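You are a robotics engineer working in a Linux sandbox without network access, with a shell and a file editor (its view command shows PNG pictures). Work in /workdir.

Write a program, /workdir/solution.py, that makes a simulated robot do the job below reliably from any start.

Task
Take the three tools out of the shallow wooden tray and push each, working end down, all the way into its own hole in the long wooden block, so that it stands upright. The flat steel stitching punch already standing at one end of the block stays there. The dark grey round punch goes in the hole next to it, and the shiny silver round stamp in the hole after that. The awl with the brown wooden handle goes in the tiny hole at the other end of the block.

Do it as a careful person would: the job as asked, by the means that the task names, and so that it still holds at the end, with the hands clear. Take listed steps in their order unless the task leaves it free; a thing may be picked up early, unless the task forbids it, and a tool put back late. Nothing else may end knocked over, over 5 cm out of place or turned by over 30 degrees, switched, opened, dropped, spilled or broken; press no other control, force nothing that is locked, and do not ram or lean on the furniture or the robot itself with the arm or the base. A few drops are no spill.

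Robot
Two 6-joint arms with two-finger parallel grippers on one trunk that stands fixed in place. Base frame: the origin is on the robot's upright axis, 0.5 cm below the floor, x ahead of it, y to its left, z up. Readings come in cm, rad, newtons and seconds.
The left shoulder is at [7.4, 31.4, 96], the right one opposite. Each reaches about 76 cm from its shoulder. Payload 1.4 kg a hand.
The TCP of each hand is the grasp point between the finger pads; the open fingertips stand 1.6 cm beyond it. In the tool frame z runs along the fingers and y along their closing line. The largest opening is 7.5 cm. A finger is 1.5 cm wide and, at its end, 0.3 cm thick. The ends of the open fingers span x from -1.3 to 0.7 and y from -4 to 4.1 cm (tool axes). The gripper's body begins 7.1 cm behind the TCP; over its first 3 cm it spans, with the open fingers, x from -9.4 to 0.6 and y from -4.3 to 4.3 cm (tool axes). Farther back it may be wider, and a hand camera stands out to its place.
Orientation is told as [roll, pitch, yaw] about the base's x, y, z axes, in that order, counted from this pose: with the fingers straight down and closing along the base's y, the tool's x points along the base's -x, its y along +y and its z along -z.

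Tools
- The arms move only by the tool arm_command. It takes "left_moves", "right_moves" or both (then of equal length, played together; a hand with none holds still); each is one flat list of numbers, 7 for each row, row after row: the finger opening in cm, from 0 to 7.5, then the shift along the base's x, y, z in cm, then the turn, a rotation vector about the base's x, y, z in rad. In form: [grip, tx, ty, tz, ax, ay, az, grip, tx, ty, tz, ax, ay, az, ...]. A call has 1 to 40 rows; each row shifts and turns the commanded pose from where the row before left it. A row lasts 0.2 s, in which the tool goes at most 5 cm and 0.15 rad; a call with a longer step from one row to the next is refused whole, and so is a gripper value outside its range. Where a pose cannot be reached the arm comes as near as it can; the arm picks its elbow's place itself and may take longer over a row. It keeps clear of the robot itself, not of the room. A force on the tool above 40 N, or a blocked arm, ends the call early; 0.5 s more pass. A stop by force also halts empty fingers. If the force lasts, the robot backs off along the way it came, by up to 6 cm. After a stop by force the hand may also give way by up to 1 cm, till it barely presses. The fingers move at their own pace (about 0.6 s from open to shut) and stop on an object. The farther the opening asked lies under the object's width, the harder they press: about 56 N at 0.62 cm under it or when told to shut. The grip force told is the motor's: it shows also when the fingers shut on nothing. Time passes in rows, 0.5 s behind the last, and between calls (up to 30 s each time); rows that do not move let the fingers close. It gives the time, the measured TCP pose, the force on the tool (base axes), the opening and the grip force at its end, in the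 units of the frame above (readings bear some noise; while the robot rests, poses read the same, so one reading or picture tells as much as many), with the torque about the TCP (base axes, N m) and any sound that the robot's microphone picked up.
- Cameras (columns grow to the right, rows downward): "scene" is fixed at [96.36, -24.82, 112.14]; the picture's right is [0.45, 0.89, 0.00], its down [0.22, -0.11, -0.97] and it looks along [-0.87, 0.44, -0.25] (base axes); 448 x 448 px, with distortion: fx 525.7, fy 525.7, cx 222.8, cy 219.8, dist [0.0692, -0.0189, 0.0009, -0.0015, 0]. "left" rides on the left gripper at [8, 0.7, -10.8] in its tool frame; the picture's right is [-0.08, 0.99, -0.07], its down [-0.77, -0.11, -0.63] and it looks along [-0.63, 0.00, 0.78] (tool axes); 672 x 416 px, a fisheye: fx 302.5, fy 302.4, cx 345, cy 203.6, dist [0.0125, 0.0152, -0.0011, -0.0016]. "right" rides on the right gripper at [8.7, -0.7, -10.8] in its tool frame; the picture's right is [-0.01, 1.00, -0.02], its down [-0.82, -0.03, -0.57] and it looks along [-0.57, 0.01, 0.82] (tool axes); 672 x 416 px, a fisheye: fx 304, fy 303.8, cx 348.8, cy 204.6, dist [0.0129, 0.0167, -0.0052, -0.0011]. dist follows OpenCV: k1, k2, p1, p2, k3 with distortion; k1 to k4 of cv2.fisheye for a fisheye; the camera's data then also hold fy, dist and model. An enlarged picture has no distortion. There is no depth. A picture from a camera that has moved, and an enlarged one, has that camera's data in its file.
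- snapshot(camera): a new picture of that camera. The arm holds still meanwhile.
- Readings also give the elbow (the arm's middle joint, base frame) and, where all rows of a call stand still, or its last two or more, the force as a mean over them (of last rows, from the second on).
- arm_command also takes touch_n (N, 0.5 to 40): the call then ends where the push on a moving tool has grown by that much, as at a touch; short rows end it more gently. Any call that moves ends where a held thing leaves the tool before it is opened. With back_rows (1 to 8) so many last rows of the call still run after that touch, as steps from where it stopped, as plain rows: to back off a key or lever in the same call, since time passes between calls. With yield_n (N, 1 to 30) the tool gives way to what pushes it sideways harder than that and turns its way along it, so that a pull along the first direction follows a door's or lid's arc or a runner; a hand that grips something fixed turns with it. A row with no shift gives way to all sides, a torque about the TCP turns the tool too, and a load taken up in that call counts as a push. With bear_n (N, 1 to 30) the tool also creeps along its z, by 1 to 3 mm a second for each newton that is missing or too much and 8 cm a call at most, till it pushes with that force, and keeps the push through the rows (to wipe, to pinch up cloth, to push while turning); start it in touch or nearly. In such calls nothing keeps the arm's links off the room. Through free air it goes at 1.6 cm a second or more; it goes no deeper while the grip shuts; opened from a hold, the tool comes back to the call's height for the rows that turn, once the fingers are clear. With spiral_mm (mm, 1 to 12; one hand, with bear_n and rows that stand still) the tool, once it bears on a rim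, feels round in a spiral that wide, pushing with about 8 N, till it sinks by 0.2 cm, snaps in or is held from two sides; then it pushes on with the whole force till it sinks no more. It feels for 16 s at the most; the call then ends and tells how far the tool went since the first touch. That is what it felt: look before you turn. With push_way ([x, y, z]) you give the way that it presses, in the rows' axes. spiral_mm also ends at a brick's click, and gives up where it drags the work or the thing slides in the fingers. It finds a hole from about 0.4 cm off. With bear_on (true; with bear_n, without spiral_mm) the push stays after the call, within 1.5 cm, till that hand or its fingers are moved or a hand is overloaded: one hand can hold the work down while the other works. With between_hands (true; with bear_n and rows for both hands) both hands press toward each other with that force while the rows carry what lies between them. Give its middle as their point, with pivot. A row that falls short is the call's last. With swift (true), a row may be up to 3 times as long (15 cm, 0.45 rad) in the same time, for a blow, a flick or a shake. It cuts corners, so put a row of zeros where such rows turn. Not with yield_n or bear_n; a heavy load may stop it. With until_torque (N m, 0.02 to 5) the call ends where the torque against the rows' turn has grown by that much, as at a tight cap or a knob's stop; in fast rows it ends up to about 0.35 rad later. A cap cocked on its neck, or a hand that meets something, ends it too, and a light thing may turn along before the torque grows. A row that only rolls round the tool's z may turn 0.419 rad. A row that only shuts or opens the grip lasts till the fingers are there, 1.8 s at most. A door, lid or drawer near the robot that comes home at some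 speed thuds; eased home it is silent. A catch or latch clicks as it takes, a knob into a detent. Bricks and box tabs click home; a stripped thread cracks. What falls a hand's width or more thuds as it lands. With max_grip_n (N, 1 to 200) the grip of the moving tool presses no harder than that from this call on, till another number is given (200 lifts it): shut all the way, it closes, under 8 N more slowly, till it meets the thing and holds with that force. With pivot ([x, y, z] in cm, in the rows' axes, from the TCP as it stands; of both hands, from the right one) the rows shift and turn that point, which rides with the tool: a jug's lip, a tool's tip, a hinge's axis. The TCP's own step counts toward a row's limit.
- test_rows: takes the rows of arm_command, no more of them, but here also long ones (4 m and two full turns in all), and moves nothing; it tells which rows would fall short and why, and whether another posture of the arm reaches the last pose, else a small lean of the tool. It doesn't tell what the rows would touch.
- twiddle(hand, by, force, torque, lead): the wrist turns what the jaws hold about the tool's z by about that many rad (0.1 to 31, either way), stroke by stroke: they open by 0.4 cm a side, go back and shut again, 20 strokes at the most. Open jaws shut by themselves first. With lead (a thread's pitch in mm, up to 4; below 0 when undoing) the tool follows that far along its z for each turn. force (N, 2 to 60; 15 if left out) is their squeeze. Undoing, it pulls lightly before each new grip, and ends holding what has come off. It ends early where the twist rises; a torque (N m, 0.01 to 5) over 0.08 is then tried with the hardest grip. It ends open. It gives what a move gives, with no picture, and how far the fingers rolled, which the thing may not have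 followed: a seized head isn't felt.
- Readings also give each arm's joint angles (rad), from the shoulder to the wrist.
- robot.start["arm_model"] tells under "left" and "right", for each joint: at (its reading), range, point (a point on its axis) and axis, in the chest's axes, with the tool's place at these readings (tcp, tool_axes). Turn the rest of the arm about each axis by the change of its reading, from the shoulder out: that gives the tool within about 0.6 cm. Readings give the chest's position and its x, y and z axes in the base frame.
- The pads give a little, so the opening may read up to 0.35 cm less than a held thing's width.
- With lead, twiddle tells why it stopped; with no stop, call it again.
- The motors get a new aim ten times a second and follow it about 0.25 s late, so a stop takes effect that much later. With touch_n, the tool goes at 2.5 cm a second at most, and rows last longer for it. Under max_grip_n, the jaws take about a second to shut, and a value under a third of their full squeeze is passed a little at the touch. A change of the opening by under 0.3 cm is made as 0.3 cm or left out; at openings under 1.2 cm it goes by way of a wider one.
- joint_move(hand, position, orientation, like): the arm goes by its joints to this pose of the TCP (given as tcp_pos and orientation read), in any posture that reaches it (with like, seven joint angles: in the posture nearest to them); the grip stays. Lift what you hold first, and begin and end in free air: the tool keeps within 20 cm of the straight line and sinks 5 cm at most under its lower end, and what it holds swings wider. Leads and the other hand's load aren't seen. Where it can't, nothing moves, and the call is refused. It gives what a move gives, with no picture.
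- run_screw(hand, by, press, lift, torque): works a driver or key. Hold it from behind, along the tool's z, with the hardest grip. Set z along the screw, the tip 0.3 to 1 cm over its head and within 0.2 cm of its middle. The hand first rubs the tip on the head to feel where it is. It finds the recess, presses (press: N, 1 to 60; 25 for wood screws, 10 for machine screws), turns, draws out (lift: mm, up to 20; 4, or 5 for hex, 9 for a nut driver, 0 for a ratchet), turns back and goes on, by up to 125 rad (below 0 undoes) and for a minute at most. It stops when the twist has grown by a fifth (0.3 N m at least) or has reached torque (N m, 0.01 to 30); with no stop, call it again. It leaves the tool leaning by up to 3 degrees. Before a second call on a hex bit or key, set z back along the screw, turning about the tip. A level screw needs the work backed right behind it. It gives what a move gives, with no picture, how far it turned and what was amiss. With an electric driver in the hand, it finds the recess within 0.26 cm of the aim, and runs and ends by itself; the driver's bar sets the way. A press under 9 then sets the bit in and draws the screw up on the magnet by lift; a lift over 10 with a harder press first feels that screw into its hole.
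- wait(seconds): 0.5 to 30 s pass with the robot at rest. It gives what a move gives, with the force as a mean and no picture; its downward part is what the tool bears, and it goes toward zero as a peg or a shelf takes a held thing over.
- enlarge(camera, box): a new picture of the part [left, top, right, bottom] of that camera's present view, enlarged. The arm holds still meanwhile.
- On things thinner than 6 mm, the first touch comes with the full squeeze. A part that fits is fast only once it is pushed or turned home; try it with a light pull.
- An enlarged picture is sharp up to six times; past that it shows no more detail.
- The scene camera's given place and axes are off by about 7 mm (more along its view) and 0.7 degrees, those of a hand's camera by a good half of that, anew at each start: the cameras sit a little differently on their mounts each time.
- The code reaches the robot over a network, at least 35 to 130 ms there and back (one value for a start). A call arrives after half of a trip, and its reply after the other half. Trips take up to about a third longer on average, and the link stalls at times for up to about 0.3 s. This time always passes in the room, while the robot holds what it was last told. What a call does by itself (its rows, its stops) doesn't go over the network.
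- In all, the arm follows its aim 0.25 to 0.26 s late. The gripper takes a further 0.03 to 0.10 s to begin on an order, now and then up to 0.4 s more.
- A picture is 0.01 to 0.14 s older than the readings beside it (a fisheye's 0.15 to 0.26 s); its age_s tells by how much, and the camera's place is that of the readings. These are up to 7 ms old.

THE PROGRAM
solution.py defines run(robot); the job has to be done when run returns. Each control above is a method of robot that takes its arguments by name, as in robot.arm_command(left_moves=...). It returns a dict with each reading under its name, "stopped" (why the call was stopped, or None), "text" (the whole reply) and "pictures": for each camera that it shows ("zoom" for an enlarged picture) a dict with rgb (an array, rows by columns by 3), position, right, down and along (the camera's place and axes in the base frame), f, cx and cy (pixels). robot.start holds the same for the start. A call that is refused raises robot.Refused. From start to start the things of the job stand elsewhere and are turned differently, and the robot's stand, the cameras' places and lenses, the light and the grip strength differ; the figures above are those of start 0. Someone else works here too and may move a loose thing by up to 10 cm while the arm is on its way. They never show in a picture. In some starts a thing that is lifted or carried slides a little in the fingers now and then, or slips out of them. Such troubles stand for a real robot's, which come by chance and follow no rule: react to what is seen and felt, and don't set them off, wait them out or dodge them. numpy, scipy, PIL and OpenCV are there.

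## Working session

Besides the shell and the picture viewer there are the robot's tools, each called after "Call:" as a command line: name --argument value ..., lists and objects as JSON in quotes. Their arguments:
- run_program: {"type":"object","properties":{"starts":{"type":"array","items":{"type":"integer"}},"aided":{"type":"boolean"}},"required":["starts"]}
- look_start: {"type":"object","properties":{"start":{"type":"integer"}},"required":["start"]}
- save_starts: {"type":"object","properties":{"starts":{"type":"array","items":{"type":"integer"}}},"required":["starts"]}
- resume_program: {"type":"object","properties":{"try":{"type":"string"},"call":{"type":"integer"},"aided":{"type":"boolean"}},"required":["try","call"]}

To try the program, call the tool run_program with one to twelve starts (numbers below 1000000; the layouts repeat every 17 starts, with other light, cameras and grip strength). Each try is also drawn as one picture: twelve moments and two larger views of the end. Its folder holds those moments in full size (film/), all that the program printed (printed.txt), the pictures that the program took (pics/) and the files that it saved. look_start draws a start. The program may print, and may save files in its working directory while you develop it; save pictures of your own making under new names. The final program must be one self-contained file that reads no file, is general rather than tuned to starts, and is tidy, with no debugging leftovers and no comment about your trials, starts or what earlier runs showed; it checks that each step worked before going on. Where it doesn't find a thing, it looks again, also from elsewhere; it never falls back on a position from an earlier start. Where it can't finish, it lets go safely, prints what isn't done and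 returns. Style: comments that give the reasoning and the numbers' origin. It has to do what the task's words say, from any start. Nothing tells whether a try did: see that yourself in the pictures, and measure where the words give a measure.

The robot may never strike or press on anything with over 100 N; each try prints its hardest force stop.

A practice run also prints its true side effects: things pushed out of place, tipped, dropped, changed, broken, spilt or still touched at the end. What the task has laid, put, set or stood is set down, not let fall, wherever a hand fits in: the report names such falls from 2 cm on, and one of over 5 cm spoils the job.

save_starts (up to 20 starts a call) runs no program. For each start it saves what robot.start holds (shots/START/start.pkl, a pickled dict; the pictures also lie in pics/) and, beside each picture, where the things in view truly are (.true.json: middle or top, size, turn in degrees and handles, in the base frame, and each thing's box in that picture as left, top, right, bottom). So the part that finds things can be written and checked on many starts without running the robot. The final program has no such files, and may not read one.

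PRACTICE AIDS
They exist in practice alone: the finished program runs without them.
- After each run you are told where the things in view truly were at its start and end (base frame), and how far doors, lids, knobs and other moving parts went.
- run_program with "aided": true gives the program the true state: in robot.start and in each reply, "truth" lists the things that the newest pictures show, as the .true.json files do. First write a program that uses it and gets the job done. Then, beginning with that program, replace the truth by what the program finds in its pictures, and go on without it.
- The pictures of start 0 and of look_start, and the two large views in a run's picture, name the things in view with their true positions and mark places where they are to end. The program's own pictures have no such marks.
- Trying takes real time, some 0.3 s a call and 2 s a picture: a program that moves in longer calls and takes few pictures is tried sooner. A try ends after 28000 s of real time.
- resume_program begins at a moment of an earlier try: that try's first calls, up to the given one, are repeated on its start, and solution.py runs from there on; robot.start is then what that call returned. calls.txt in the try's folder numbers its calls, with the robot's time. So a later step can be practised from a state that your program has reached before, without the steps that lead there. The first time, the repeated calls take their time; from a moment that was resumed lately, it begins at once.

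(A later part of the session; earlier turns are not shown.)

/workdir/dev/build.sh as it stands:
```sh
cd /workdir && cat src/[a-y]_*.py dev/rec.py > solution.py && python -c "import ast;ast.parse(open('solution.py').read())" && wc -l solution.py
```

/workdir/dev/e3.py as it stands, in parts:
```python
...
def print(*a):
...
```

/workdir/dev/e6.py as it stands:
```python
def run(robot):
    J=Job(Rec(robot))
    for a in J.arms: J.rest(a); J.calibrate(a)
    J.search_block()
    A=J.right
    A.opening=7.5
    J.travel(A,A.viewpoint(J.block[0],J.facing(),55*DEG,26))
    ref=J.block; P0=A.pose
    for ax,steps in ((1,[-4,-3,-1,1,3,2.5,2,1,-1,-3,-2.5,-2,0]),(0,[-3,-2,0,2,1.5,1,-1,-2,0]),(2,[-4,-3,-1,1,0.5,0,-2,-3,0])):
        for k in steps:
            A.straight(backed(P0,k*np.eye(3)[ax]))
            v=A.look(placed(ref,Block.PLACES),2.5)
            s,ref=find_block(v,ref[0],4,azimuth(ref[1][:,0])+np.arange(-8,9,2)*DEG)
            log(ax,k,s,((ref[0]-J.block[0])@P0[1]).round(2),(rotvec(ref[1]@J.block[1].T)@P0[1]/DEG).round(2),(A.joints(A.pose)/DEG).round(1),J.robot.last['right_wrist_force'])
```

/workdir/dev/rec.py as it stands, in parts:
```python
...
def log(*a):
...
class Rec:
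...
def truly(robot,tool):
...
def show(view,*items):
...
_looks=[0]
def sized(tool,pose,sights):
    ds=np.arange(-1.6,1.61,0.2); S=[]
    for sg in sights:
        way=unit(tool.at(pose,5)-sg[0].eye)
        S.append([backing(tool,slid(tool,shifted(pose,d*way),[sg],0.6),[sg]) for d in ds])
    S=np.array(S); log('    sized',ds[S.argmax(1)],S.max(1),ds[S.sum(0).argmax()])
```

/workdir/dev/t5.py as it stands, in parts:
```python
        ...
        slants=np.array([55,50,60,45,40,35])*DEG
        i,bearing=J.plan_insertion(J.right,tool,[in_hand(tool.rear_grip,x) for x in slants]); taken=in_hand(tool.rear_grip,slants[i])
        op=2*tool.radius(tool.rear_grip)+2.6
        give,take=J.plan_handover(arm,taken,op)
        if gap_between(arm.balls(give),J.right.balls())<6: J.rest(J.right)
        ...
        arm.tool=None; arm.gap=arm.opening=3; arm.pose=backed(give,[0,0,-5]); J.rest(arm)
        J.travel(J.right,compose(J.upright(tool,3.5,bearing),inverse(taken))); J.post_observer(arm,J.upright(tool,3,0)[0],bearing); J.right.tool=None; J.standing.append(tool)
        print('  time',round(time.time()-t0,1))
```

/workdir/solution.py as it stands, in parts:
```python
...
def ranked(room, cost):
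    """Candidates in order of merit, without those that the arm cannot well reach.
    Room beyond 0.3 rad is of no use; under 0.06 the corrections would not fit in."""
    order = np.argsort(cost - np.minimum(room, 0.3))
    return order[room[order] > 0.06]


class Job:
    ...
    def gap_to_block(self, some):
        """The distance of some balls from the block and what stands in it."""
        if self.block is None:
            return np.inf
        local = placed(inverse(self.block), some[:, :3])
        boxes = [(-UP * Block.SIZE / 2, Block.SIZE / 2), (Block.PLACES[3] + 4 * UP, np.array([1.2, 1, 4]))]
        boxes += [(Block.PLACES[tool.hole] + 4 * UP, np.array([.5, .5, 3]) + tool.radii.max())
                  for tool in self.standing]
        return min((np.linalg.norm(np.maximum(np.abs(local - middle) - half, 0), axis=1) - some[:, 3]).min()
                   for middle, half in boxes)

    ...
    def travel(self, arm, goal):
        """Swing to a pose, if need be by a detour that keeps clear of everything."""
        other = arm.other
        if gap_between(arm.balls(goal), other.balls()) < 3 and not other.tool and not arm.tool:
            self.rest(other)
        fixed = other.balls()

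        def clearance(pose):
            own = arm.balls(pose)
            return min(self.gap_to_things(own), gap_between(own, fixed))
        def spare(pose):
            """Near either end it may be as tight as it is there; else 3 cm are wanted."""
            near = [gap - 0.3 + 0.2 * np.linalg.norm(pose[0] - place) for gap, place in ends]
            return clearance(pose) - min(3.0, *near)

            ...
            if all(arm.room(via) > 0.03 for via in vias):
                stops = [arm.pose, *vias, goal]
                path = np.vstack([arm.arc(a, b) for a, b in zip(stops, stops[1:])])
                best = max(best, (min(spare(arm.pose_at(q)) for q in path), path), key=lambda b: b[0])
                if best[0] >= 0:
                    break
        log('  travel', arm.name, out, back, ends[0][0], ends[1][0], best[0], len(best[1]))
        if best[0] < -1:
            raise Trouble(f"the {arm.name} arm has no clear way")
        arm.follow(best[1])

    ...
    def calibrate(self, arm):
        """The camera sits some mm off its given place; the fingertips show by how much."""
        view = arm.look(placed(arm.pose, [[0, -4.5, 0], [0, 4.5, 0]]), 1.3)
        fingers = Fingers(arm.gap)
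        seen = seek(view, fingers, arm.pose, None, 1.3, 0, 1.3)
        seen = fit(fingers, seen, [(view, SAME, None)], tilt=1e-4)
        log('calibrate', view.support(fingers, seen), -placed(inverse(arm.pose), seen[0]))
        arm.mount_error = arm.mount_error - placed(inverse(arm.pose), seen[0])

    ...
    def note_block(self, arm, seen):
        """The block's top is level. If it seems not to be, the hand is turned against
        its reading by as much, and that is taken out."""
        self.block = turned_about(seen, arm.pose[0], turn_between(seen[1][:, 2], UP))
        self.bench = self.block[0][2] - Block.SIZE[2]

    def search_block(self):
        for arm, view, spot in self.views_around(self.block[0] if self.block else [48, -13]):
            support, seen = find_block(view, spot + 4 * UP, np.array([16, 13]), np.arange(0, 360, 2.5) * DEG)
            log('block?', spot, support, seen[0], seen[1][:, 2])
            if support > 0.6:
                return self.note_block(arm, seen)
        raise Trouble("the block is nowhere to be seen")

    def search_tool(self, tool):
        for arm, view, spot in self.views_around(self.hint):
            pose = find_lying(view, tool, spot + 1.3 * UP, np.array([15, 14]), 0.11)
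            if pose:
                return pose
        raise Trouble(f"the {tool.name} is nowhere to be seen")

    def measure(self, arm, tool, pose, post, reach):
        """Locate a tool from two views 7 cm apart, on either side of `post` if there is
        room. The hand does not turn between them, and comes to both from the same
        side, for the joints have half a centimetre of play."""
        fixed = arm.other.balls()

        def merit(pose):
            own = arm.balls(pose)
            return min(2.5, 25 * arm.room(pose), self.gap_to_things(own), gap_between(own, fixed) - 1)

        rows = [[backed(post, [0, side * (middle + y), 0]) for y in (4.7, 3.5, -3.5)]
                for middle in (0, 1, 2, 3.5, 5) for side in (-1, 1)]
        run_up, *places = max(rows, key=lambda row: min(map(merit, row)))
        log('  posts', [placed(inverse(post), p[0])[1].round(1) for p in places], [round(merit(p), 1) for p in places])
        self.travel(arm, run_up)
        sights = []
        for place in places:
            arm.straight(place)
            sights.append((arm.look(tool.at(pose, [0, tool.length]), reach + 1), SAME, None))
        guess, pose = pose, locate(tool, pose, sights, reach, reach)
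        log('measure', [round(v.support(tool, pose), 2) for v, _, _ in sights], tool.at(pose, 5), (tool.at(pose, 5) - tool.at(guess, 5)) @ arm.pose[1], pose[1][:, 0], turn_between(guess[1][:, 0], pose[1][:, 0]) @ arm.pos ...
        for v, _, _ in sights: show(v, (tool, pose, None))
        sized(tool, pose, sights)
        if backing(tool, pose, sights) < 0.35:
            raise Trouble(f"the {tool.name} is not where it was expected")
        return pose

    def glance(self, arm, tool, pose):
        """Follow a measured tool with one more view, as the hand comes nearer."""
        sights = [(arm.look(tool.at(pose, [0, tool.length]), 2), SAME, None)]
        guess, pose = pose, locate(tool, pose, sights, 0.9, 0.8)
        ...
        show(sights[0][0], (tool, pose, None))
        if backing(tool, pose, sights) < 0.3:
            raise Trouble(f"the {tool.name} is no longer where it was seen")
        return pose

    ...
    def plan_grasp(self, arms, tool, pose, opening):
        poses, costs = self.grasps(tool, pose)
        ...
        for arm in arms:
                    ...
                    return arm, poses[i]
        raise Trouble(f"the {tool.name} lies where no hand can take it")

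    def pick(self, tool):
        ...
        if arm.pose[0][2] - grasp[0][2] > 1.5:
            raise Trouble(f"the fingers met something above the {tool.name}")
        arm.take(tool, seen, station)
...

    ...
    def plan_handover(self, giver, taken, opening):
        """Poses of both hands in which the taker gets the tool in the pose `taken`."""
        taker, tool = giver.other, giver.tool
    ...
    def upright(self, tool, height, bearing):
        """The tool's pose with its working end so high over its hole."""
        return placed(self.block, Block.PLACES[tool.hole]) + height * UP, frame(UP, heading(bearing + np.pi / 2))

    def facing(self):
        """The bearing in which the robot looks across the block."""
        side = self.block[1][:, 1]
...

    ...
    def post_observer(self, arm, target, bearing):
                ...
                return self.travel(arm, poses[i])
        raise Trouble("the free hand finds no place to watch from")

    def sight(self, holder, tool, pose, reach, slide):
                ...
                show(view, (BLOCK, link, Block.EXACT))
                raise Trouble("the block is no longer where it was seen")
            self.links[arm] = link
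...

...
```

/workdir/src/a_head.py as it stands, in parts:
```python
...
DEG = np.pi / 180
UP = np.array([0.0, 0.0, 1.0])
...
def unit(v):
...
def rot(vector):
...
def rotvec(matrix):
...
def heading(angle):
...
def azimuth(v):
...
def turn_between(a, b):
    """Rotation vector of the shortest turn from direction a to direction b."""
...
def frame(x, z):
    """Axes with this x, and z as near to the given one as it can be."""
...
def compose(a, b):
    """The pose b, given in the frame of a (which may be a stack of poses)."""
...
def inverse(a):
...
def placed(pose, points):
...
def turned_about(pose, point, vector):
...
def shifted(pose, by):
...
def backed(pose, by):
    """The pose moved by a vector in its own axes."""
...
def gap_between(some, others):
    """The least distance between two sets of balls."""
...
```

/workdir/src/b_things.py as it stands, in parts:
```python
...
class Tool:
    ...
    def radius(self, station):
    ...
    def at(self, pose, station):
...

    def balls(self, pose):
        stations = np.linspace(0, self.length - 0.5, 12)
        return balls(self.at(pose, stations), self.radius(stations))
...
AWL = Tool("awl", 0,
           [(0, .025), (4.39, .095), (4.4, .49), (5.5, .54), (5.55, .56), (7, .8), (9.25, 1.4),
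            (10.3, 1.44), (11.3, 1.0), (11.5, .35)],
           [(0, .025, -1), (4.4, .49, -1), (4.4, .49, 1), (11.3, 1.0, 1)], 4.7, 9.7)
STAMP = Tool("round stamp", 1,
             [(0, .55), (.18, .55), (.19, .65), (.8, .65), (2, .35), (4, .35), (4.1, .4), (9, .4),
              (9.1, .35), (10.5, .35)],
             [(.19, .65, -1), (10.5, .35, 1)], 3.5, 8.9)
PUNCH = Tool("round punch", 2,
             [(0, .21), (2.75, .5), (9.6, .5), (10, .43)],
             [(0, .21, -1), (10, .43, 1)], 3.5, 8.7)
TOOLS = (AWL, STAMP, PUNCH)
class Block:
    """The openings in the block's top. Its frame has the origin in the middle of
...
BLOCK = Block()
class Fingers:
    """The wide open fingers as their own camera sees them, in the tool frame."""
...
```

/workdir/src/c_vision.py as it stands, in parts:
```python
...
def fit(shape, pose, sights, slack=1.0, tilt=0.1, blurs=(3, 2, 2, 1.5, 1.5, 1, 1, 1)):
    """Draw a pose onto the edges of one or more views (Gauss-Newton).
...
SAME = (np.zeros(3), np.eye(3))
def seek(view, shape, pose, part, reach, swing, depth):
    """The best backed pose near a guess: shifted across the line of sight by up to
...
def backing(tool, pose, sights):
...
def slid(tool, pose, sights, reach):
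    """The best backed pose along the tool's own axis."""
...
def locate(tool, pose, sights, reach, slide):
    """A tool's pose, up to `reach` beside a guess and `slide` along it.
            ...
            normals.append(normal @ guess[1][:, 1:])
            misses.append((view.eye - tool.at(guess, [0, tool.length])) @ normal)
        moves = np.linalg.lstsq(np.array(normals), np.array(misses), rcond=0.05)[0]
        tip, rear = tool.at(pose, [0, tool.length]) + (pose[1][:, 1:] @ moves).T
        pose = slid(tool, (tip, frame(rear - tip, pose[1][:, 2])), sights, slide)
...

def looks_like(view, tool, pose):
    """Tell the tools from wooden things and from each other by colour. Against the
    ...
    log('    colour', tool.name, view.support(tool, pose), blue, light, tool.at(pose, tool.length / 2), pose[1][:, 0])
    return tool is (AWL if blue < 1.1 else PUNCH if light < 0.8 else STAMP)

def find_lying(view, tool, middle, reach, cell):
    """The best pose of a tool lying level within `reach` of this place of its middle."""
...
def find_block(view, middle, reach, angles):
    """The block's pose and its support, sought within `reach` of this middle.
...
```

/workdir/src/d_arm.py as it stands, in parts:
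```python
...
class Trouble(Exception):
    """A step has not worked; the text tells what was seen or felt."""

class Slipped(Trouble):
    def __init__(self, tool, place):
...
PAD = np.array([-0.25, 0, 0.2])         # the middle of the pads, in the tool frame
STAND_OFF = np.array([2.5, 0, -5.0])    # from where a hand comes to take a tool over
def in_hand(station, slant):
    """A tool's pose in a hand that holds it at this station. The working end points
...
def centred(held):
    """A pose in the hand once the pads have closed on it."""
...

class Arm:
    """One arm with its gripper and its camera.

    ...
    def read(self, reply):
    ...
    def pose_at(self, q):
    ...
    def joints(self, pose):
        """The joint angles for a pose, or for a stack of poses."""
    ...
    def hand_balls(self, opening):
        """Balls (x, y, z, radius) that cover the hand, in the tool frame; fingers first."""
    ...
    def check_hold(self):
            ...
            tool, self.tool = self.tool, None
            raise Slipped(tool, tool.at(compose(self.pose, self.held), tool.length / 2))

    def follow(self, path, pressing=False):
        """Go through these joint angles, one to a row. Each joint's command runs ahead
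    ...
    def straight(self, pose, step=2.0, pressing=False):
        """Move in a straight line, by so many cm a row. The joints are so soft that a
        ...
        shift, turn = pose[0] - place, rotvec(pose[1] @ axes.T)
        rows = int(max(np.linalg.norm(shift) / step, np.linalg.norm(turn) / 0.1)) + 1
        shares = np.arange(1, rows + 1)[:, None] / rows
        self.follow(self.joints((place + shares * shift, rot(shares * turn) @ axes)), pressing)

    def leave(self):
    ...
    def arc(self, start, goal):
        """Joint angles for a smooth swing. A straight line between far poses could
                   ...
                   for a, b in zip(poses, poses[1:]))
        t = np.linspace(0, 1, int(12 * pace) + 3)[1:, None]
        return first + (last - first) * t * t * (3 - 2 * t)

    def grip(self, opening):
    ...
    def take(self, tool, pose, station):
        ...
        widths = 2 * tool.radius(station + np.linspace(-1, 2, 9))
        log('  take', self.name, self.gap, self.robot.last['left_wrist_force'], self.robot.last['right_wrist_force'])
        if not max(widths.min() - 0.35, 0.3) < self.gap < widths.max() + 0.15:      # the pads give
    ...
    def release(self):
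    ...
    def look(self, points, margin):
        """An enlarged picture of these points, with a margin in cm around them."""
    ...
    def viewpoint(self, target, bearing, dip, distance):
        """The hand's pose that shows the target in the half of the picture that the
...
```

```bash
cd /workdir && cp -r src old/src2 && python - <<'EOF'
p='src/b_things.py'; s=open(p).read()
s=s.replace("4.7, 9.7)","5.1, 9.7)")
s=s.replace('''    def balls(self, pose):
        stations''','''    def middle(self, pose):
        return self.at(pose, self.length / 2)

    def ends(self, pose):
        return self.at(pose, [0, self.length])

    def reversed(self, pose):
        return self.at(pose, self.length), pose[1] * [-1, -1, 1]

    def balls(self, pose):
        stations''')
open(p,'w').write(s)

p='src/c_vision.py'; s=open(p).read()
s=s.replace("tool.at(guess, [0, tool.length])","tool.ends(guess)").replace("tool.at(pose, [0, tool.length])","tool.ends(pose)")
s=s.replace('''def looks_like(''','''def sized(tool, pose, sights):
    """The merit and the pose at the distance that suits the tool's size in these
    views. Two views from one hand give the distance only to about half a centimetre,
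    so that much costs little."""
    best = (-np.inf, pose)
    for farther in np.linspace(-1.2, 1.2, 13):
        poses = [slid(tool, shifted(pose, farther * unit(tool.middle(pose) - sight[0].eye)), [sight], 0.8)
                 for sight in sights]
        merit = np.mean([backing(tool, one, [sight]) for one, sight in zip(poses, sights)]) - 0.1 * farther ** 2
        if merit > best[0]:
            best = merit, (np.mean([one[0] for one in poses], axis=0), pose[1])
    return best


def looks_like(''')
s=s.replace("    return tool is (AWL if blue < 1.1 else PUNCH if light < 0.8 else STAMP)","    return blue < 1.0 if tool is AWL else blue > 1.25 and (light > 0.8) == (tool is STAMP)")
open(p,'w').write(s)

p='src/d_arm.py'; s=open(p).read()
s=s.replace("tool.at(compose(self.pose, self.held), tool.length / 2)","tool.middle(compose(self.pose, self.held))")
s=s.replace('''        rows = int(max(np.linalg.norm(shift) / step, np.linalg.norm(turn) / 0.1)) + 1
        shares = np.arange(1, rows + 1)[:, None] / rows
''','''        shares = eased(max(np.linalg.norm(shift) / step, np.linalg.norm(turn) / 0.1))
''')
s=s.replace('''        t = np.linspace(0, 1, int(12 * pace) + 3)[1:, None]
        return first + (last - first) * t * t * (3 - 2 * t)
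''','''        return first + (last - first) * eased(8 * pace)
''')
s=s.replace('''class Arm:
''','''def eased(rows):
    """Shares of a way that would take so many rows at full pace, with a soft start
    and stop: after a sudden stop the joints come to rest less surely."""
    t = np.linspace(0, 1, int(1.5 * rows) + 4)[1:, None]
    return t * t * (3 - 2 * t)


class Arm:
''')
s=s.replace('''class Slipped(''','''class Hopeless(Trouble):
    """Trying again would not help."""


class Slipped(''')
open(p,'w').write(s)
s=open('dev/rec.py').read(); s=s[:s.index('def sized')]; open('dev/rec.py','w').write(s)
EOF
cat > src/e_job.py <<'EOF'
# ----------------------------------------------------------------------- job

def stacked(poses):
    return tuple(np.array(part) for part in zip(*poses))


def ranked(room, cost):
    """Candidates in order of merit, without those that the arm cannot well reach.
    Room beyond 0.3 rad is of no use; under 0.06 the corrections would not fit in."""
    order = np.argsort(cost - np.minimum(room, 0.3))
    return order[room[order] > 0.06]


SPINS = rot(np.arange(24)[:, None] * [15 * DEG, 0, 0])      # about a tool's own axis
TRAY_FLOOR, TRAY_RIM = 0.6, 3.0                             # over the bench
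HOVER = 9.5                                                 # over the block: clears all that stands in it


class Job:
    def __init__(self, robot):
        self.robot = robot  # DEV
        self.arms = self.left, self.right = Arm(robot, "left"), Arm(robot, "right")
        self.left.other, self.right.other = self.right, self.left
        self.bench = 80.0           # a workbench's height, till the block has been seen
        self.block = None
        self.links = {}             # the block's pose as each arm last saw it
        self.standing = set()
        self.hint = None            # where to begin looking for a tool
        self.tray = None            # where the first tool lay
        self.taken_from = None
        self.setbacks = 0

    def varied(self, costs):
        """Costs that differ after each setback, so that a step is not tried twice in
        just the same way, against the same background."""
        noise = np.random.default_rng(self.setbacks).random(np.shape(costs))
        return costs + 0.03 * min(self.setbacks, 4) * noise

    # ---------------------------------------------------------- getting about

    def gap_to_block(self, some):
        """The distance of some balls from the block and what stands in it."""
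        if self.block is None:
            return np.inf
        local = placed(inverse(self.block), some[:, :3])
        boxes = [(-UP * Block.SIZE / 2, Block.SIZE / 2), (Block.PLACES[3] + 4 * UP, np.array([1.2, 1, 4]))]
        boxes += [(Block.PLACES[tool.hole] + 4 * UP, np.array([.5, .5, 3]) + tool.radii.max())
                  for tool in self.standing]
        return min((np.linalg.norm(np.maximum(np.abs(local - middle) - half, 0), axis=1) - some[:, 3]).min()
                   for middle, half in boxes)

    def gap_to_things(self, some):
        """As above, and from the height of the tray's rim, wherever the tray is."""
        return min(self.gap_to_block(some), (some[:, 2] - some[:, 3]).min() - self.bench - TRAY_RIM)

    def travel(self, arm, goal):
        """Swing to a pose, if need be by a detour that keeps clear of everything."""
        if gap_between(arm.balls(goal), arm.other.balls()) < 4 and not arm.other.tool and not arm.tool:
            self.rest(arm.other)
        fixed = arm.other.balls()

        def clearance(pose):
            own = arm.balls(pose)
            return min(self.gap_to_things(own), gap_between(own, fixed))

        def spare(pose):
            """Near either end it may be as tight as it is there; else 3 cm are wanted."""
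            near = [gap - 0.3 + 0.2 * np.linalg.norm(pose[0] - place) for gap, place in ends]
            return clearance(pose) - min(3.0, *near)

        ends = [(clearance(pose), pose[0]) for pose in (arm.pose, goal)]
        side = np.sign(arm.base[1])
        detours = [None, (0, 0, 7), (0, 10 * side, 2), (-8, 0, 4), (0, 10 * side, 9), (0, 0, 13), (-8, 10 * side, 4)]
        best = (-np.inf, None)
        for out, back in sorted(itertools.product(range(len(detours)), repeat=2), key=sum):
            vias = [shifted(pose, detours[i]) for pose, i in ((arm.pose, out), (goal, back)) if i]
            if all(arm.room(via) > 0.03 for via in vias):
                stops = [arm.pose, *vias, goal]
                path = np.vstack([arm.arc(a, b) for a, b in zip(stops, stops[1:])])
                best = max(best, (min(spare(arm.pose_at(q)) for q in path), path), key=lambda b: b[0])
                if best[0] >= 0:
                    break
        log('  travel', arm.name, out, back, ends[0][0], ends[1][0], best[0], len(best[1]))
        if best[0] < -1:
            raise Trouble(f"the {arm.name} arm has no clear way")
        arm.follow(best[1])

    def rest(self, arm):
        """Out of the other arm's way, high over the bench on its own side."""
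        self.travel(arm, arm.viewpoint(np.array([45, 1.2 * arm.base[1], self.bench]), 0, 52 * DEG, 39))

    # -------------------------------------------------------------- searching

    def calibrate(self, arm):
        """The camera sits some mm off its given place; the fingertips show by how much."""
        self.rest(arm)
        for _ in range(3):
            view = arm.look(placed(arm.pose, [[0, -4.5, 0], [0, 4.5, 0]]), 1.3)
            fingers = Fingers(arm.gap)
            seen = seek(view, fingers, arm.pose, None, 1.3, 0, 1.3)
            seen = fit(fingers, seen, [(view, SAME, None)], tilt=1e-4)
            log('calibrate', view.support(fingers, seen), -placed(inverse(arm.pose), seen[0]))
            if view.support(fingers, seen) > 0.45:
                arm.mount_error = -placed(inverse(arm.pose), seen[0])
                return
            arm.straight(shifted(arm.pose, [0, -arm.base[1] / 5, 0]))      # to another background

    def views_around(self, hint):
        """Views of the bench within the arms' reach, those near the hint first. Steep
        ones follow flat ones, to see behind the tray's wall and the block."""
        hint = np.clip(hint[:2], (40, -45), (58, 45))
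        steps = sorted(itertools.product((0, -9, 9), 13 * np.arange(-7, 8), (52, 72)),
                       key=lambda step: 2.5 * abs(step[0]) + abs(step[1] - 1) + step[2] / 2)
        for *step, dip in steps:
            spot = np.r_[hint + step, self.bench]
            if not (38 < spot[0] < 60 and abs(spot[1]) < 50):
                continue
            arm = self.left if spot[1] > -8 else self.right
            arm = arm.other if arm.tool else arm
            poses = [arm.viewpoint(spot, bearing * DEG, (dip - less) * DEG, 39)
                     for bearing in (0, -20, 20, -40, 40, -60, 60) for less in (0, 6, 12)]
            poses = [pose for pose in poses if arm.room(pose) > 0.08 and self.gap_to_things(arm.balls(pose)) > 3]
            if poses:
                arm.opening = 7.5
                self.travel(arm, poses[0])
                yield arm, arm.look(spot, 17), spot

    def note_block(self, arm, seen):
        """The block's top is level. If it seems not to be, the hand is turned against
        its reading by as much, and that is taken out."""
        self.block = turned_about(seen, arm.pose[0], turn_between(seen[1][:, 2], UP))
        self.bench = self.block[0][2] - Block.SIZE[2]

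    def sees_block(self, arm, view, near):
        support, seen = find_block(view, near, np.array([16, 13]), np.arange(0, 360, 2.5) * DEG)
        log('block?', near, support, seen[0], seen[1][:, 2])
        if support > 0.6:
            self.note_block(arm, seen)
        return support > 0.6

    def search_block(self):
        ahead = np.array([48, -13])     # the middle of the right arm's field of work
        for arm, view, spot in self.views_around(self.block[0] if self.block else ahead):
            if self.sees_block(arm, view, spot + Block.SIZE * UP):
                return
        raise Hopeless("the block is nowhere to be seen")

    def search_tool(self, tool):
        ahead = np.array([48, 13])
        for arm, view, spot in self.views_around(ahead if self.hint is None else self.hint):
            pose = find_lying(view, tool, spot + (TRAY_FLOOR + tool.radii.max()) * UP, np.array([15, 14]), 0.11)
            if pose:
                return pose
        raise Hopeless(f"the {tool.name} is nowhere to be seen")

    def measure(self, arm, tool, pose, post, reach, either_way=False):
        """Locate a tool from two views 7 cm apart, on either side of `post` if there is
        room. The hand does not turn between them, and comes to both from the same
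        side, for the joints have half a centimetre of play."""
        fixed = arm.other.balls()

        def ease(pose):
            own = arm.balls(pose)
            return min(2.5, 25 * arm.room(pose), self.gap_to_things(own), gap_between(own, fixed) - 1)

        rows = [[backed(post, [0, side * (middle + y), 0]) for y in (4.7, 3.5, -3.5)]
                for middle in (0, 1, 2, 3.5, 5) for side in (-1, 1)]
        run_up, *places = max(rows, key=lambda row: min(map(ease, row)))
        log('  posts', [placed(inverse(post), p[0])[1].round(1) for p in places], [round(ease(p), 1) for p in places])
        self.travel(arm, run_up)
        sights = []
        for place in places:
            arm.straight(place)
            sights.append((arm.look(tool.ends(pose), reach + 1), SAME, None))
        guess = pose  # DEV
        pose = locate(tool, pose, sights, reach, reach)
        ways = [sized(tool, way, sights) for way in ([pose, tool.reversed(pose)] if either_way else [pose])]
        merit, pose = max(ways, key=lambda way: way[0])
        log('measure', [round(w[0], 2) for w in ways], tool.at(pose, 5), (tool.at(pose, 5) - tool.at(guess, 5)) @ arm.pose[1], pose[1][:, 0], turn_between(guess[1][:, 0], pose[1][:, 0]) @ arm.pose[1] / DEG)
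        for v, _, _ in sights: show(v, (tool, pose, None))  # DEV
        if merit < 0.38:
            raise Trouble(f"the {tool.name} is not where it was expected")
        return pose

    def glance(self, arm, tool, pose):
        """Follow a measured tool with one more view, as the hand comes nearer."""
        sights = [(arm.look(tool.ends(pose), 2), SAME, None)]
        guess = pose  # DEV
        pose = locate(tool, pose, sights, 0.9, 0.8)
        log('glance', backing(tool, pose, sights), (tool.at(pose, 5) - tool.at(guess, 5)) @ arm.pose[1], turn_between(guess[1][:, 0], pose[1][:, 0]) @ arm.pose[1] / DEG)
        show(sights[0][0], (tool, pose, None))
        if backing(tool, pose, sights) < 0.3:
            raise Trouble(f"the {tool.name} is no longer where it was seen")
        return pose

    # ---------------------------------------------------------------- picking

    def plan_grasp(self, tool, pose, routes):
        """The first of these (arm, station) pairs that can take a lying tool, with the
        hand's pose. The fingertips aim a little below what the tool lies on."""
        below = min(tool.radii.max() + 0.2, 1.0)
        # The hand leans to the nearer end, to leave the other to the other hand: more so
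        # with the camera on that side (sign 1), since its body is then over the far end.
        leans = [(-1, lean, abs(lean - 5)) for lean in range(-25, 21, 5)]
        leans += [(1, lean, abs(lean - 25) + 10) for lean in range(5, 36, 5)]
        for arm, station in routes:
            way = heading(azimuth(pose[1][:, 0] * (station - tool.length / 2)))
            poses, costs = [], []
            for (sign, lean, cost), roll in itertools.product(leans, range(-15, 16, 5)):
                axes = rot(roll * DEG * way) @ rot(lean * DEG * np.cross(UP, way)) @ frame(sign * way, -UP)
                corners = np.array([(.55, 0, 1.6), (-.55, 0, 1.6)]) @ axes.T
                depth = (corners[:, 2].min() + below) / axes[2, 2]
                poses.append((tool.at(pose, station) - depth * axes[:, 2], axes))
                costs.append(0.004 * (cost + 3 * abs(roll)) + 0.01 * np.linalg.norm(axes - arm.pose[1]))
            stack = stacked(poses)
            for i in ranked(np.minimum(arm.room(stack), arm.room(backed(stack, [0, 0, -7]))), np.array(costs)):
                own = arm.balls(poses[i], 2 * tool.radius(station) + 1.5)
                if self.gap_to_things(own[own[:, 3] > 1]) > 0.5 and self.gap_to_block(own) > 0.3:
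                    log('  grasp', arm.name, station, leans[i // 7][:2], 5 * (i % 7) - 15, arm.room(poses[i]))
                    return arm, station, poses[i]
        raise Trouble(f"the {tool.name} lies where no hand can take it")

    def pick(self, tool):
        """Lift a tool so that it gets to a hand that reaches its hole: by one hand-over
        if it can be, else by two."""
        placers = [arm for arm in (self.right, self.left) if self.best_slant(arm, tool)]
        if not placers:
            raise Hopeless(f"the hole for the {tool.name} is out of reach")
        routes = [(arm.other, tool.front_grip) for arm in placers] + [(arm, tool.rear_grip) for arm in placers]
        pose = self.search_tool(tool)
        self.hint = tool.middle(pose)
        arm, station, grasp = self.plan_grasp(tool, pose, routes)
        arm.opening = 7.5
        self.travel(arm, backed(grasp, [0, 0, -8]))
        pose = find_lying(arm.look(self.hint, 10), tool, self.hint, 6, 0.08)
        if not pose:
            raise Trouble(f"the {tool.name} is no longer where it was seen")
        arm, station, grasp = self.plan_grasp(tool, pose, routes)
        for _ in range(3):      # again, if the closer look calls for quite another grasp
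            seer, arm.opening = arm, 7.5
            pose = self.measure(arm, tool, pose, backed(grasp, [0, 0, -6]), 1.5, either_way=True)
            arm, station, grasp = self.plan_grasp(tool, pose, routes)
            if arm is seer and np.linalg.norm(rotvec(grasp[1] @ arm.pose[1].T)) < 20 * DEG:
                break
        else:
            raise Trouble(f"the views of the {tool.name} disagree")
        if abs(pose[1][2, 0]) > 0.6:
            raise Trouble(f"what looked like the {tool.name} is not lying down")
        self.hint, self.taken_from = tool.middle(pose), pose
        self.tray = self.hint if self.tray is None else self.tray

        arm.opening, arm.exit = 2 * tool.radius(station + 0.7) + 1.4, backed(grasp, [0, 0, -7])
        arm.straight(backed(grasp, [0, 0, -3]))
        seen = self.glance(arm, tool, pose)
        grasp = compose(seen, compose(inverse(pose), grasp))
        arm.straight(grasp, 0.8, pressing=True)
        log('down', (arm.pose[0] - grasp[0]) @ grasp[1], self.robot.last[arm.name + '_wrist_force'])
        if arm.pose[0][2] - grasp[0][2] > 1.2:
            raise Trouble(f"the fingers met something above the {tool.name}")
        arm.take(tool, seen, station)
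        arm.leave()

    def lay_down(self, arm):
        """Put the held tool back where it lay, or else in front of the block: working
        end first, and as near to level as the hand allows."""
        tool, along = arm.tool, self.block[1][:, 0]
        front = self.block[0] - 6.5 * heading(self.facing()) + (tool.radii.max() - Block.SIZE[2]) * UP
        beds = [self.taken_from, (front - along * tool.length / 2, frame(along, UP))]
        for dip, bed in itertools.product((0, 8, 16, 24, 32), beds + [tool.reversed(bed) for bed in beds]):
            tip, axes = turned_about(bed, bed[0], dip * DEG * np.cross(bed[1][:, 0], UP))
            poses = [compose((tip, axes @ spin), inverse(arm.held)) for spin in SPINS]
            for i in ranked(arm.room(stacked(poses)), np.array([5 * pose[1][2, 2] for pose in poses]))[:1]:
                own = arm.balls(poses[i])
                if self.gap_to_things(own[own[:, 3] > 1.5]) > -1 and self.gap_to_block(own) > 0.5:
                    log('  lay down', dip, bed[0])
                    self.travel(arm, shifted(poses[i], 6 * UP))
                    arm.exit = arm.pose
                    arm.straight(shifted(poses[i], -0.5 * UP), 0.8, pressing=True)
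                    arm.release()
                    return arm.leave()
        raise Hopeless(f"there is no place to lay the {tool.name} down")

    # ----------------------------------------------------------- handing over

    def plan_handover(self, giver, taken, opening):
        """Poses of both hands in which the taker gets the tool in the pose `taken`."""
        taker, tool = giver.other, giver.tool
        # How far apart round the tool the hands have to be depends on their shapes alone.
        own, hand = giver.hand_balls(giver.gap + 2), taker.hand_balls(opening)
        own = balls(placed(inverse(giver.held), own[:, :3]), own[:, 3] + 0.6 * (own[:, 3] > 1))
        radii = hand[:, 3] + 0.6 * (hand[:, 3] > 1)
        near, far = (placed(inverse(taken), hand[:, :3] + back) for back in (0, STAND_OFF))
        gaps = np.array([min(gap_between(own, balls(near @ spin.T, radii)),
                             gap_between(own, balls(far @ spin.T, radii)) - 1) for spin in SPINS])
        apart = gaps[np.arange(24) - np.arange(24)[:, None]]
        # They meet over the strip of the bench that holds the tray: tall things stand behind it.
        spot = np.array([self.tray[0], np.clip(giver.pose[0][1], -5, 12), self.bench])
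        poses, costs = [], []
        for *offset, bearing, dip in itertools.product(
                (0, -4), (0, -6, 6), (15, 18, 22), range(0, 360, 15), (-15, 0, 15, 30)):
            way = np.cos(dip * DEG) * heading(bearing * DEG) - np.sin(dip * DEG) * UP
            poses.append((spot + offset + way * tool.length / 2, frame(-way, UP)))
            costs.append(0.005 * np.abs(offset) @ [1, 0.5, 1])
        tips, axes = stacked(poses)
        stack = np.repeat(tips[:, None], len(SPINS), 1), axes[:, None] @ SPINS
        gives, takes = compose(stack, inverse(giver.held)), compose(stack, inverse(taken))
        rooms = [np.minimum(arm.room(hands), arm.room(backed(hands, back)))
                 for arm, hands, back in ((giver, gives, [0, 0, -5]), (taker, takes, STAND_OFF))]
        ways = [0.02 * np.abs(arm.joints(hands) - arm.joints(arm.pose)).sum(-1)
                for arm, hands in ((giver, gives), (taker, takes))]
        room = np.where(apart > 0.4, np.minimum(rooms[0][:, :, None], rooms[1][:, None]), 0)
        cost = (self.varied(costs)[:, None, None] + ways[0][:, :, None] + ways[1][:, None]
                - 0.15 * np.minimum(apart, 1.8))
        for i, g, t in zip(*np.unravel_index(ranked(room.ravel(), cost.ravel())[:3000], room.shape)):
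            give, take = (gives[0][i, g], gives[1][i, g]), (takes[0][i, t], takes[1][i, t])
            one = giver.balls(give)
            two = np.vstack([taker.balls(pose, opening) for pose in (take, backed(take, STAND_OFF))])
            forearm, bulky = one[one[:, 3] > 4], two[two[:, 3] > 3]
            if self.gap_to_things(np.vstack([one, two])) > 3.5 and gap_between(forearm, bulky) > 3:
                log('  handover', tips[i], axes[i][:, 0], room[i, g, t], apart[g, t], (t - g) % 24, giver.joints(give), taker.joints(take))
                return give, take
        return None

    def hand_over(self, giver):
        """Pass a tool that is held at the front into the grip for its hole; pass any
        other into a grip at the front, from which it can come back."""
        taker, tool = giver.other, giver.tool
        station, slant = tool.front_grip, 220 * DEG
        if giver.station() < (tool.front_grip + tool.rear_grip) / 2:
            station, slant = tool.rear_grip, self.best_slant(taker, tool)
        opening = 2 * tool.radius(station) + 2.6
        plan = slant and self.plan_handover(giver, in_hand(station, slant), opening)
        if not plan:
            self.lay_down(giver)
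            raise Trouble(f"the hands cannot pass the {tool.name} as it was held")
        give, take = plan
        if gap_between(giver.balls(give), taker.balls()) < 6:
            self.rest(taker)
        self.travel(giver, give)
        taker.opening = 7.5
        pose = self.measure(taker, tool, compose(giver.pose, giver.held), backed(take, 1.2 * STAND_OFF), 3.5)
        taker.opening = opening
        for share in (0.5, 0.0):
            axes = rot(turn_between(compose(take, in_hand(station, slant))[1][:, 0], pose[1][:, 0])) @ take[1]
            take = tool.at(pose, station) - axes @ PAD, axes
            taker.exit = backed(take, STAND_OFF)
            taker.straight(backed(take, share * STAND_OFF), 1.2)
            if share:
                pose = self.glance(taker, tool, pose)
        taker.take(tool, pose, station)
        taker.exit, giver.exit = None, backed(giver.pose, [0, 0, -5])
        giver.release()
        giver.leave()

    # -------------------------------------------------------------- inserting

    def upright(self, tool, height, bearing):
        """The tool's pose with its working end so high over its hole."""
        return placed(self.block, Block.PLACES[tool.hole]) + height * UP, frame(UP, heading(bearing + np.pi / 2))

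    def facing(self):
        """The bearing in which the robot looks across the block."""
        side = self.block[1][:, 1]
        return azimuth(side if side[0] > 0 else -side)

    def plan_insertion(self, arm, tool, held):
        """The merit and the bearing of the best way to put in a tool held so, if any.
        The hand comes across the block, so that its body stays off the other tools."""
        turns = np.arange(-60, 61, 5) * DEG
        low, high = ([compose(self.upright(tool, height, self.facing() + turn), inverse(centred(held)))
                      for turn in turns] for height in (-Block.DEPTH - 0.5, HOVER))
        room, cost = np.minimum(arm.room(stacked(low)), arm.room(stacked(high))), 0.12 * np.abs(turns)
        body = arm.hand_balls(2 * tool.radius(tool.rear_grip))
        for i in ranked(room, cost):
            if self.gap_to_things(balls(placed(low[i], body[:, :3]), body[:, 3])) > 0.2:
                return min(room[i], 0.3) - cost[i], self.facing() + turns[i]
        return None

    def best_slant(self, arm, tool):
        """The slant in which this arm should hold a tool to put it in, if it can. At 55
        degrees its camera sees the tool from the side, and the holes below it."""
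        plans = [(self.plan_insertion(arm, tool, in_hand(tool.rear_grip, slant)), slant)
                 for slant in np.arange(35, 61, 5) * DEG]
        return max([(plan[0] - 0.25 * abs(slant - 55 * DEG), slant) for plan, slant in plans if plan],
                   default=(0, None))[1]

    def post_observer(self, arm, target, bearing):
        """Bring the free hand's camera to look at the target from some 50 degrees
        beside the other's: far enough off for that hand to move."""
        side = -np.sign(arm.base[1])
        options = list(itertools.product(range(30, 91, 5), range(20, 46, 5), range(24, 53, 4)))
        poses = [arm.viewpoint(target, bearing + side * turn * DEG, dip * DEG, far) for turn, dip, far in options]
        costs = [0.012 * (abs(turn - 50) + abs(dip - 30) + far) for turn, dip, far in options]
        fixed = arm.other.balls()
        for i in ranked(arm.room(stacked(poses)), self.varied(costs)):
            own = arm.balls(poses[i], 7.5)
            if self.gap_to_things(own) > 3 and gap_between(own, fixed) > 8:
                log('  observer', options[i])
                arm.opening = 7.5
                return self.travel(arm, poses[i])
        raise Trouble("the free hand finds no place to watch from")

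    def sight(self, placer, tool, reach):
        """A tool's pose over or in its hole, in the block's frame, from both hands'
        cameras. Each picture shows the holes too, so the arms' errors drop out."""
        hole, views = Block.PLACES[tool.hole], {}
        for arm in (placer, placer.other):
            around, spread = (self.links[arm], 2) if arm in self.links else (self.block, 5)
            views[arm] = arm.look(placed(around, [*Block.PLACES[:3], hole + 10 * UP]), spread)
            angles = azimuth(around[1][:, 0]) + np.arange(-12, 13, 2) * DEG
            support, self.links[arm] = find_block(views[arm], around[0], spread, angles)
            log('    block', arm.name, support)
            if support < 0.55:
                show(views[arm], (BLOCK, self.links[arm], Block.EXACT))
                raise Trouble("the block is no longer where it was seen")
            self.note_block(placer, self.links[placer])
        pose = hole - Block.DEPTH * UP, frame(UP, heading(0))
        if placer.tool:
            pose = compose(inverse(self.links[placer]), compose(placer.pose, placer.held))
        sunk = pose[0][2] < -0.5
        # The block hides the sunk part; a finger hides the rear from the other hand.
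        sights = [(view, self.links[arm], (0.3 - pose[0][2] if sunk else 0.0,
                                           placer.station() - 1.5 if arm.other.tool else tool.length))
                  for arm, view in views.items()]
        guess = pose  # DEV
        pose = locate(tool, pose, sights, reach, 0.0 if sunk and placer.tool else reach)
        pose = fit(tool, pose, sights, 0.05, 0.01, (1.5, 1, 1))
        log('sight', pose[0] - hole, pose[1][:, 0], [round(v.support(tool, compose(l, pose), p), 2) for v, l, p in sights], 'moved', pose[0] - guess[0], truly(self.robot, tool))
        for v, l, p in sights: show(v, (tool, compose(l, pose), p), (BLOCK, l, Block.EXACT))  # DEV
        if backing(tool, pose, sights) < 0.42:
            raise Trouble(f"the {tool.name} is not to be seen at its hole")
        if placer.tool:
            placer.held = compose(inverse(placer.pose), compose(self.links[placer], pose))
        return pose

    def steer(self, arm, pose, height):
        """Bring the tool from this pose in the block's frame upright over or into its
        hole. A lean of a degree stays: each joint that turns back adds to the scatter."""
        hand = compose(inverse(self.links[arm]), arm.pose)
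        lean = turn_between(pose[1][:, 0], UP)
        goal = turned_about(hand, pose[0], lean * (np.linalg.norm(lean) > 1.5 * DEG))
        shift = goal[0] - hand[0] + Block.PLACES[arm.tool.hole] + height * UP - pose[0]
        goal = arm.pose[0] + self.block[1] @ shift, self.links[arm][1] @ goal[1]
        arm.exit = shifted(goal, (4 - height) * UP)
        arm.straight(goal, 0.5, pressing=height < 0)
        log('  steer', height, shift, 'err', (arm.pose[0] - goal[0]) @ self.block[1], self.robot.last[arm.name + '_wrist_force'])

    def hover(self, arm, bearing):
        """Carry the tool to 3.5 cm over its hole, with a look from higher up at whether
        the block is still in its place."""
        def over(height):
            return compose(self.upright(arm.tool, height, bearing), inverse(centred(arm.held)))

        self.rest(arm.other)
        self.travel(arm, over(HOVER))
        before = self.block
        if not self.sees_block(arm, arm.look(before[0], 17), before[0]):
            self.rest(arm)
            self.search_block()
        if np.abs(placed(before, Block.PLACES) - placed(self.block, Block.PLACES)).max() > 3:
            raise Trouble("the block has been moved")
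        self.travel(arm, over(3.5))

    def push_home(self, arm):
        tool = arm.tool
        pose = self.sight(arm, tool, 2.2)
        for tries in range(16):
            *aside, height = pose[0] - Block.PLACES[tool.hole]
            if height < -0.5:
                break
            if np.abs(aside).max() > 3.5:
                raise Trouble(f"the {tool.name} is far from its hole")
            # The stamp has 0.13 cm of play. If it lands on the rim, it is lifted again.
            aligned = 0.15 < height < 1.6 and np.abs(aside).max() < 0.12 + 0.01 * tries
            self.steer(arm, pose, -1.2 if aligned else 0.8)
            pose = self.sight(arm, tool, 1.2)
        else:
            raise Trouble(f"the {tool.name} does not go into its hole")
        for beyond in (0.8, 1.6, 2.6):
            self.steer(arm, pose, -Block.DEPTH - beyond)
            pose = self.sight(arm, tool, 1.2)
            if is_home(tool, pose):
                return arm.straight(arm.pose)       # ease off, or the hand springs as it opens
        raise Trouble(f"the {tool.name} does not go all the way in")

    def insert(self, arm, bearing):
        tool = arm.tool
        self.hover(arm, bearing)
        self.post_observer(arm.other, self.upright(tool, 3, 0)[0], bearing)
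        self.links = {}
        try:
            self.push_home(arm)
        except Slipped as slip:     # it may well have slipped into the hole
            print(slip)
            arm.exit = shifted(arm.pose, 3 * UP)
        else:
            arm.exit = shifted(backed(arm.pose, [0, 0, -3]), 3 * UP)
            arm.release()
        arm.leave()
        hint, self.hint = self.hint, self.block[0]
        if not is_home(tool, self.sight(arm, tool, 1.5)):
            raise Trouble(f"the {tool.name} does not stand in its hole")
        self.hint = hint
        self.standing.add(tool)

    # ------------------------------------------------------------- all of it

    def step(self, tool):
        """The next step for a tool, by where it is now."""
        for arm in sorted(self.arms, key=lambda arm: bool(arm.tool)):
            arm.leave()
        holder = next((arm for arm in self.arms if arm.tool), None)
        if not self.block:
            self.search_block()
        elif not holder:
            self.pick(tool)
        else:
            plan = holder.station() > tool.rear_grip - 2 and self.plan_insertion(holder, tool, holder.held)
            if plan:
                log('  insertion', holder.name, plan[0], (plan[1] - self.facing()) / DEG, holder.station())
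                self.insert(holder, plan[1])
            else:
                self.hand_over(holder)

    def stand(self, tool):
        """Bring one tool into its hole, going on from wherever a step went wrong."""
        self.setbacks, self.hint = 0, self.tray
        while tool not in self.standing and self.setbacks < 10:
            try:
                self.step(tool)
            except Trouble as trouble:
                print(trouble)
                log('TROUBLE', self.robot.n, self.robot.last['time_s'], trouble)
                self.setbacks += 1
                if isinstance(trouble, Slipped):
                    self.hint = trouble.place
                if isinstance(trouble, Hopeless):
                    break
        for arm in self.arms:
            arm.leave()
        for arm in self.arms:
            if arm.tool:
                self.rest(arm.other)
                self.lay_down(arm)

    def do(self):
        for arm in self.arms:
            self.calibrate(arm)
        for tool in TOOLS:      # the awl first, as its blade may lie across the others
            log('=====', tool.name, self.robot.last['time_s'])
            self.stand(tool)
        for arm in self.arms:
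            self.rest(arm)


def is_home(tool, pose):
    """Whether a tool in this pose in the block's frame stands on the bottom of its hole."""
    *aside, height = pose[0] - Block.PLACES[tool.hole]
    return np.abs(aside).max() < 0.8 and height < 0.3 - Block.DEPTH and pose[1][2, 0] > np.cos(12 * DEG)


def run(robot):
    robot = Rec(robot)  # DEV
    job = Job(robot)
    try:
        job.do()
    except Trouble as trouble:
        print(trouble)
    for tool in TOOLS:
        if tool not in job.standing:
            print(f"Not done: the {tool.name} is not in its hole.")
    log('END', robot.last['time_s'], [t.name for t in job.standing])
EOF
sh dev/build.sh
cat > dev/st.py <<'EOF'
# compact per-run statistics
import sys,glob,re
import numpy as np
for d in sorted(sum([glob.glob(f'/workdir/runs/{r}_start*') for r in sys.argv[1:]],[]),key=lambda d:(d.split('_')[0],int(d.split('start')[1]))):
    try: t=open(d+'/log.txt').read().replace('np.float64','')
    except Exception: continue
    print(d.split('/')[-1],'cal',re.findall(r'calibrate (\S+)',t),re.findall(r'END.*',t))
    for part in t.split('=====')[1:]:
        o=[part.split('\n')[0].split()[-2][:5].ljust(5)]; S=[]
        for l in part.split('\n'):
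            n=[float(x) for x in re.findall(r'-?\d+\.?\d*',l)]; l=l.strip()
            if l.startswith('measure'): o.append('M'+'/'.join(re.findall(r'0(\.\d+)',l.split(']')[0])))
            elif l.startswith('glance'): o.append(f'G{n[0]:.2f}'.replace('0.','.'))
            elif l.startswith('down'): o.append(f'd{n[2]:.1f}')
            elif l.startswith('take'): o.append(f'{l[5].upper()}{n[0]:.2f}')
            elif l.startswith('steer'): o.append('h' if n[0]>0 else 'i' if n[0]>-2 else 'P')
            elif l.startswith('sight'): S.append(n)
            elif l.startswith('lay'): o.append('LAY')
            elif l.startswith('TROUBLE'): o.append('\n        <<'+l[8:]+'>>')
            elif l.startswith('!!'): o.append('{'+l[3:120]+'}')
        B=[float(x) for x in re.findall(r'  block \w+ (\S+)',part)]
        if S: S0=np.array([s[:8] for s in S]); o.append(f'| S{S0[:,6:8].mean(1).min():.2f} B{min(B):.2f} z{S0[-1,2]:.1f} lean{np.degrees(np.hypot(*S0[-1,3:5])):.0f}')
        print('   ',re.sub(r'(?<=[hiP]) (?=[hiP]\b)','',' '.join(o)))
EOF
```

```text
1381 solution.py
```

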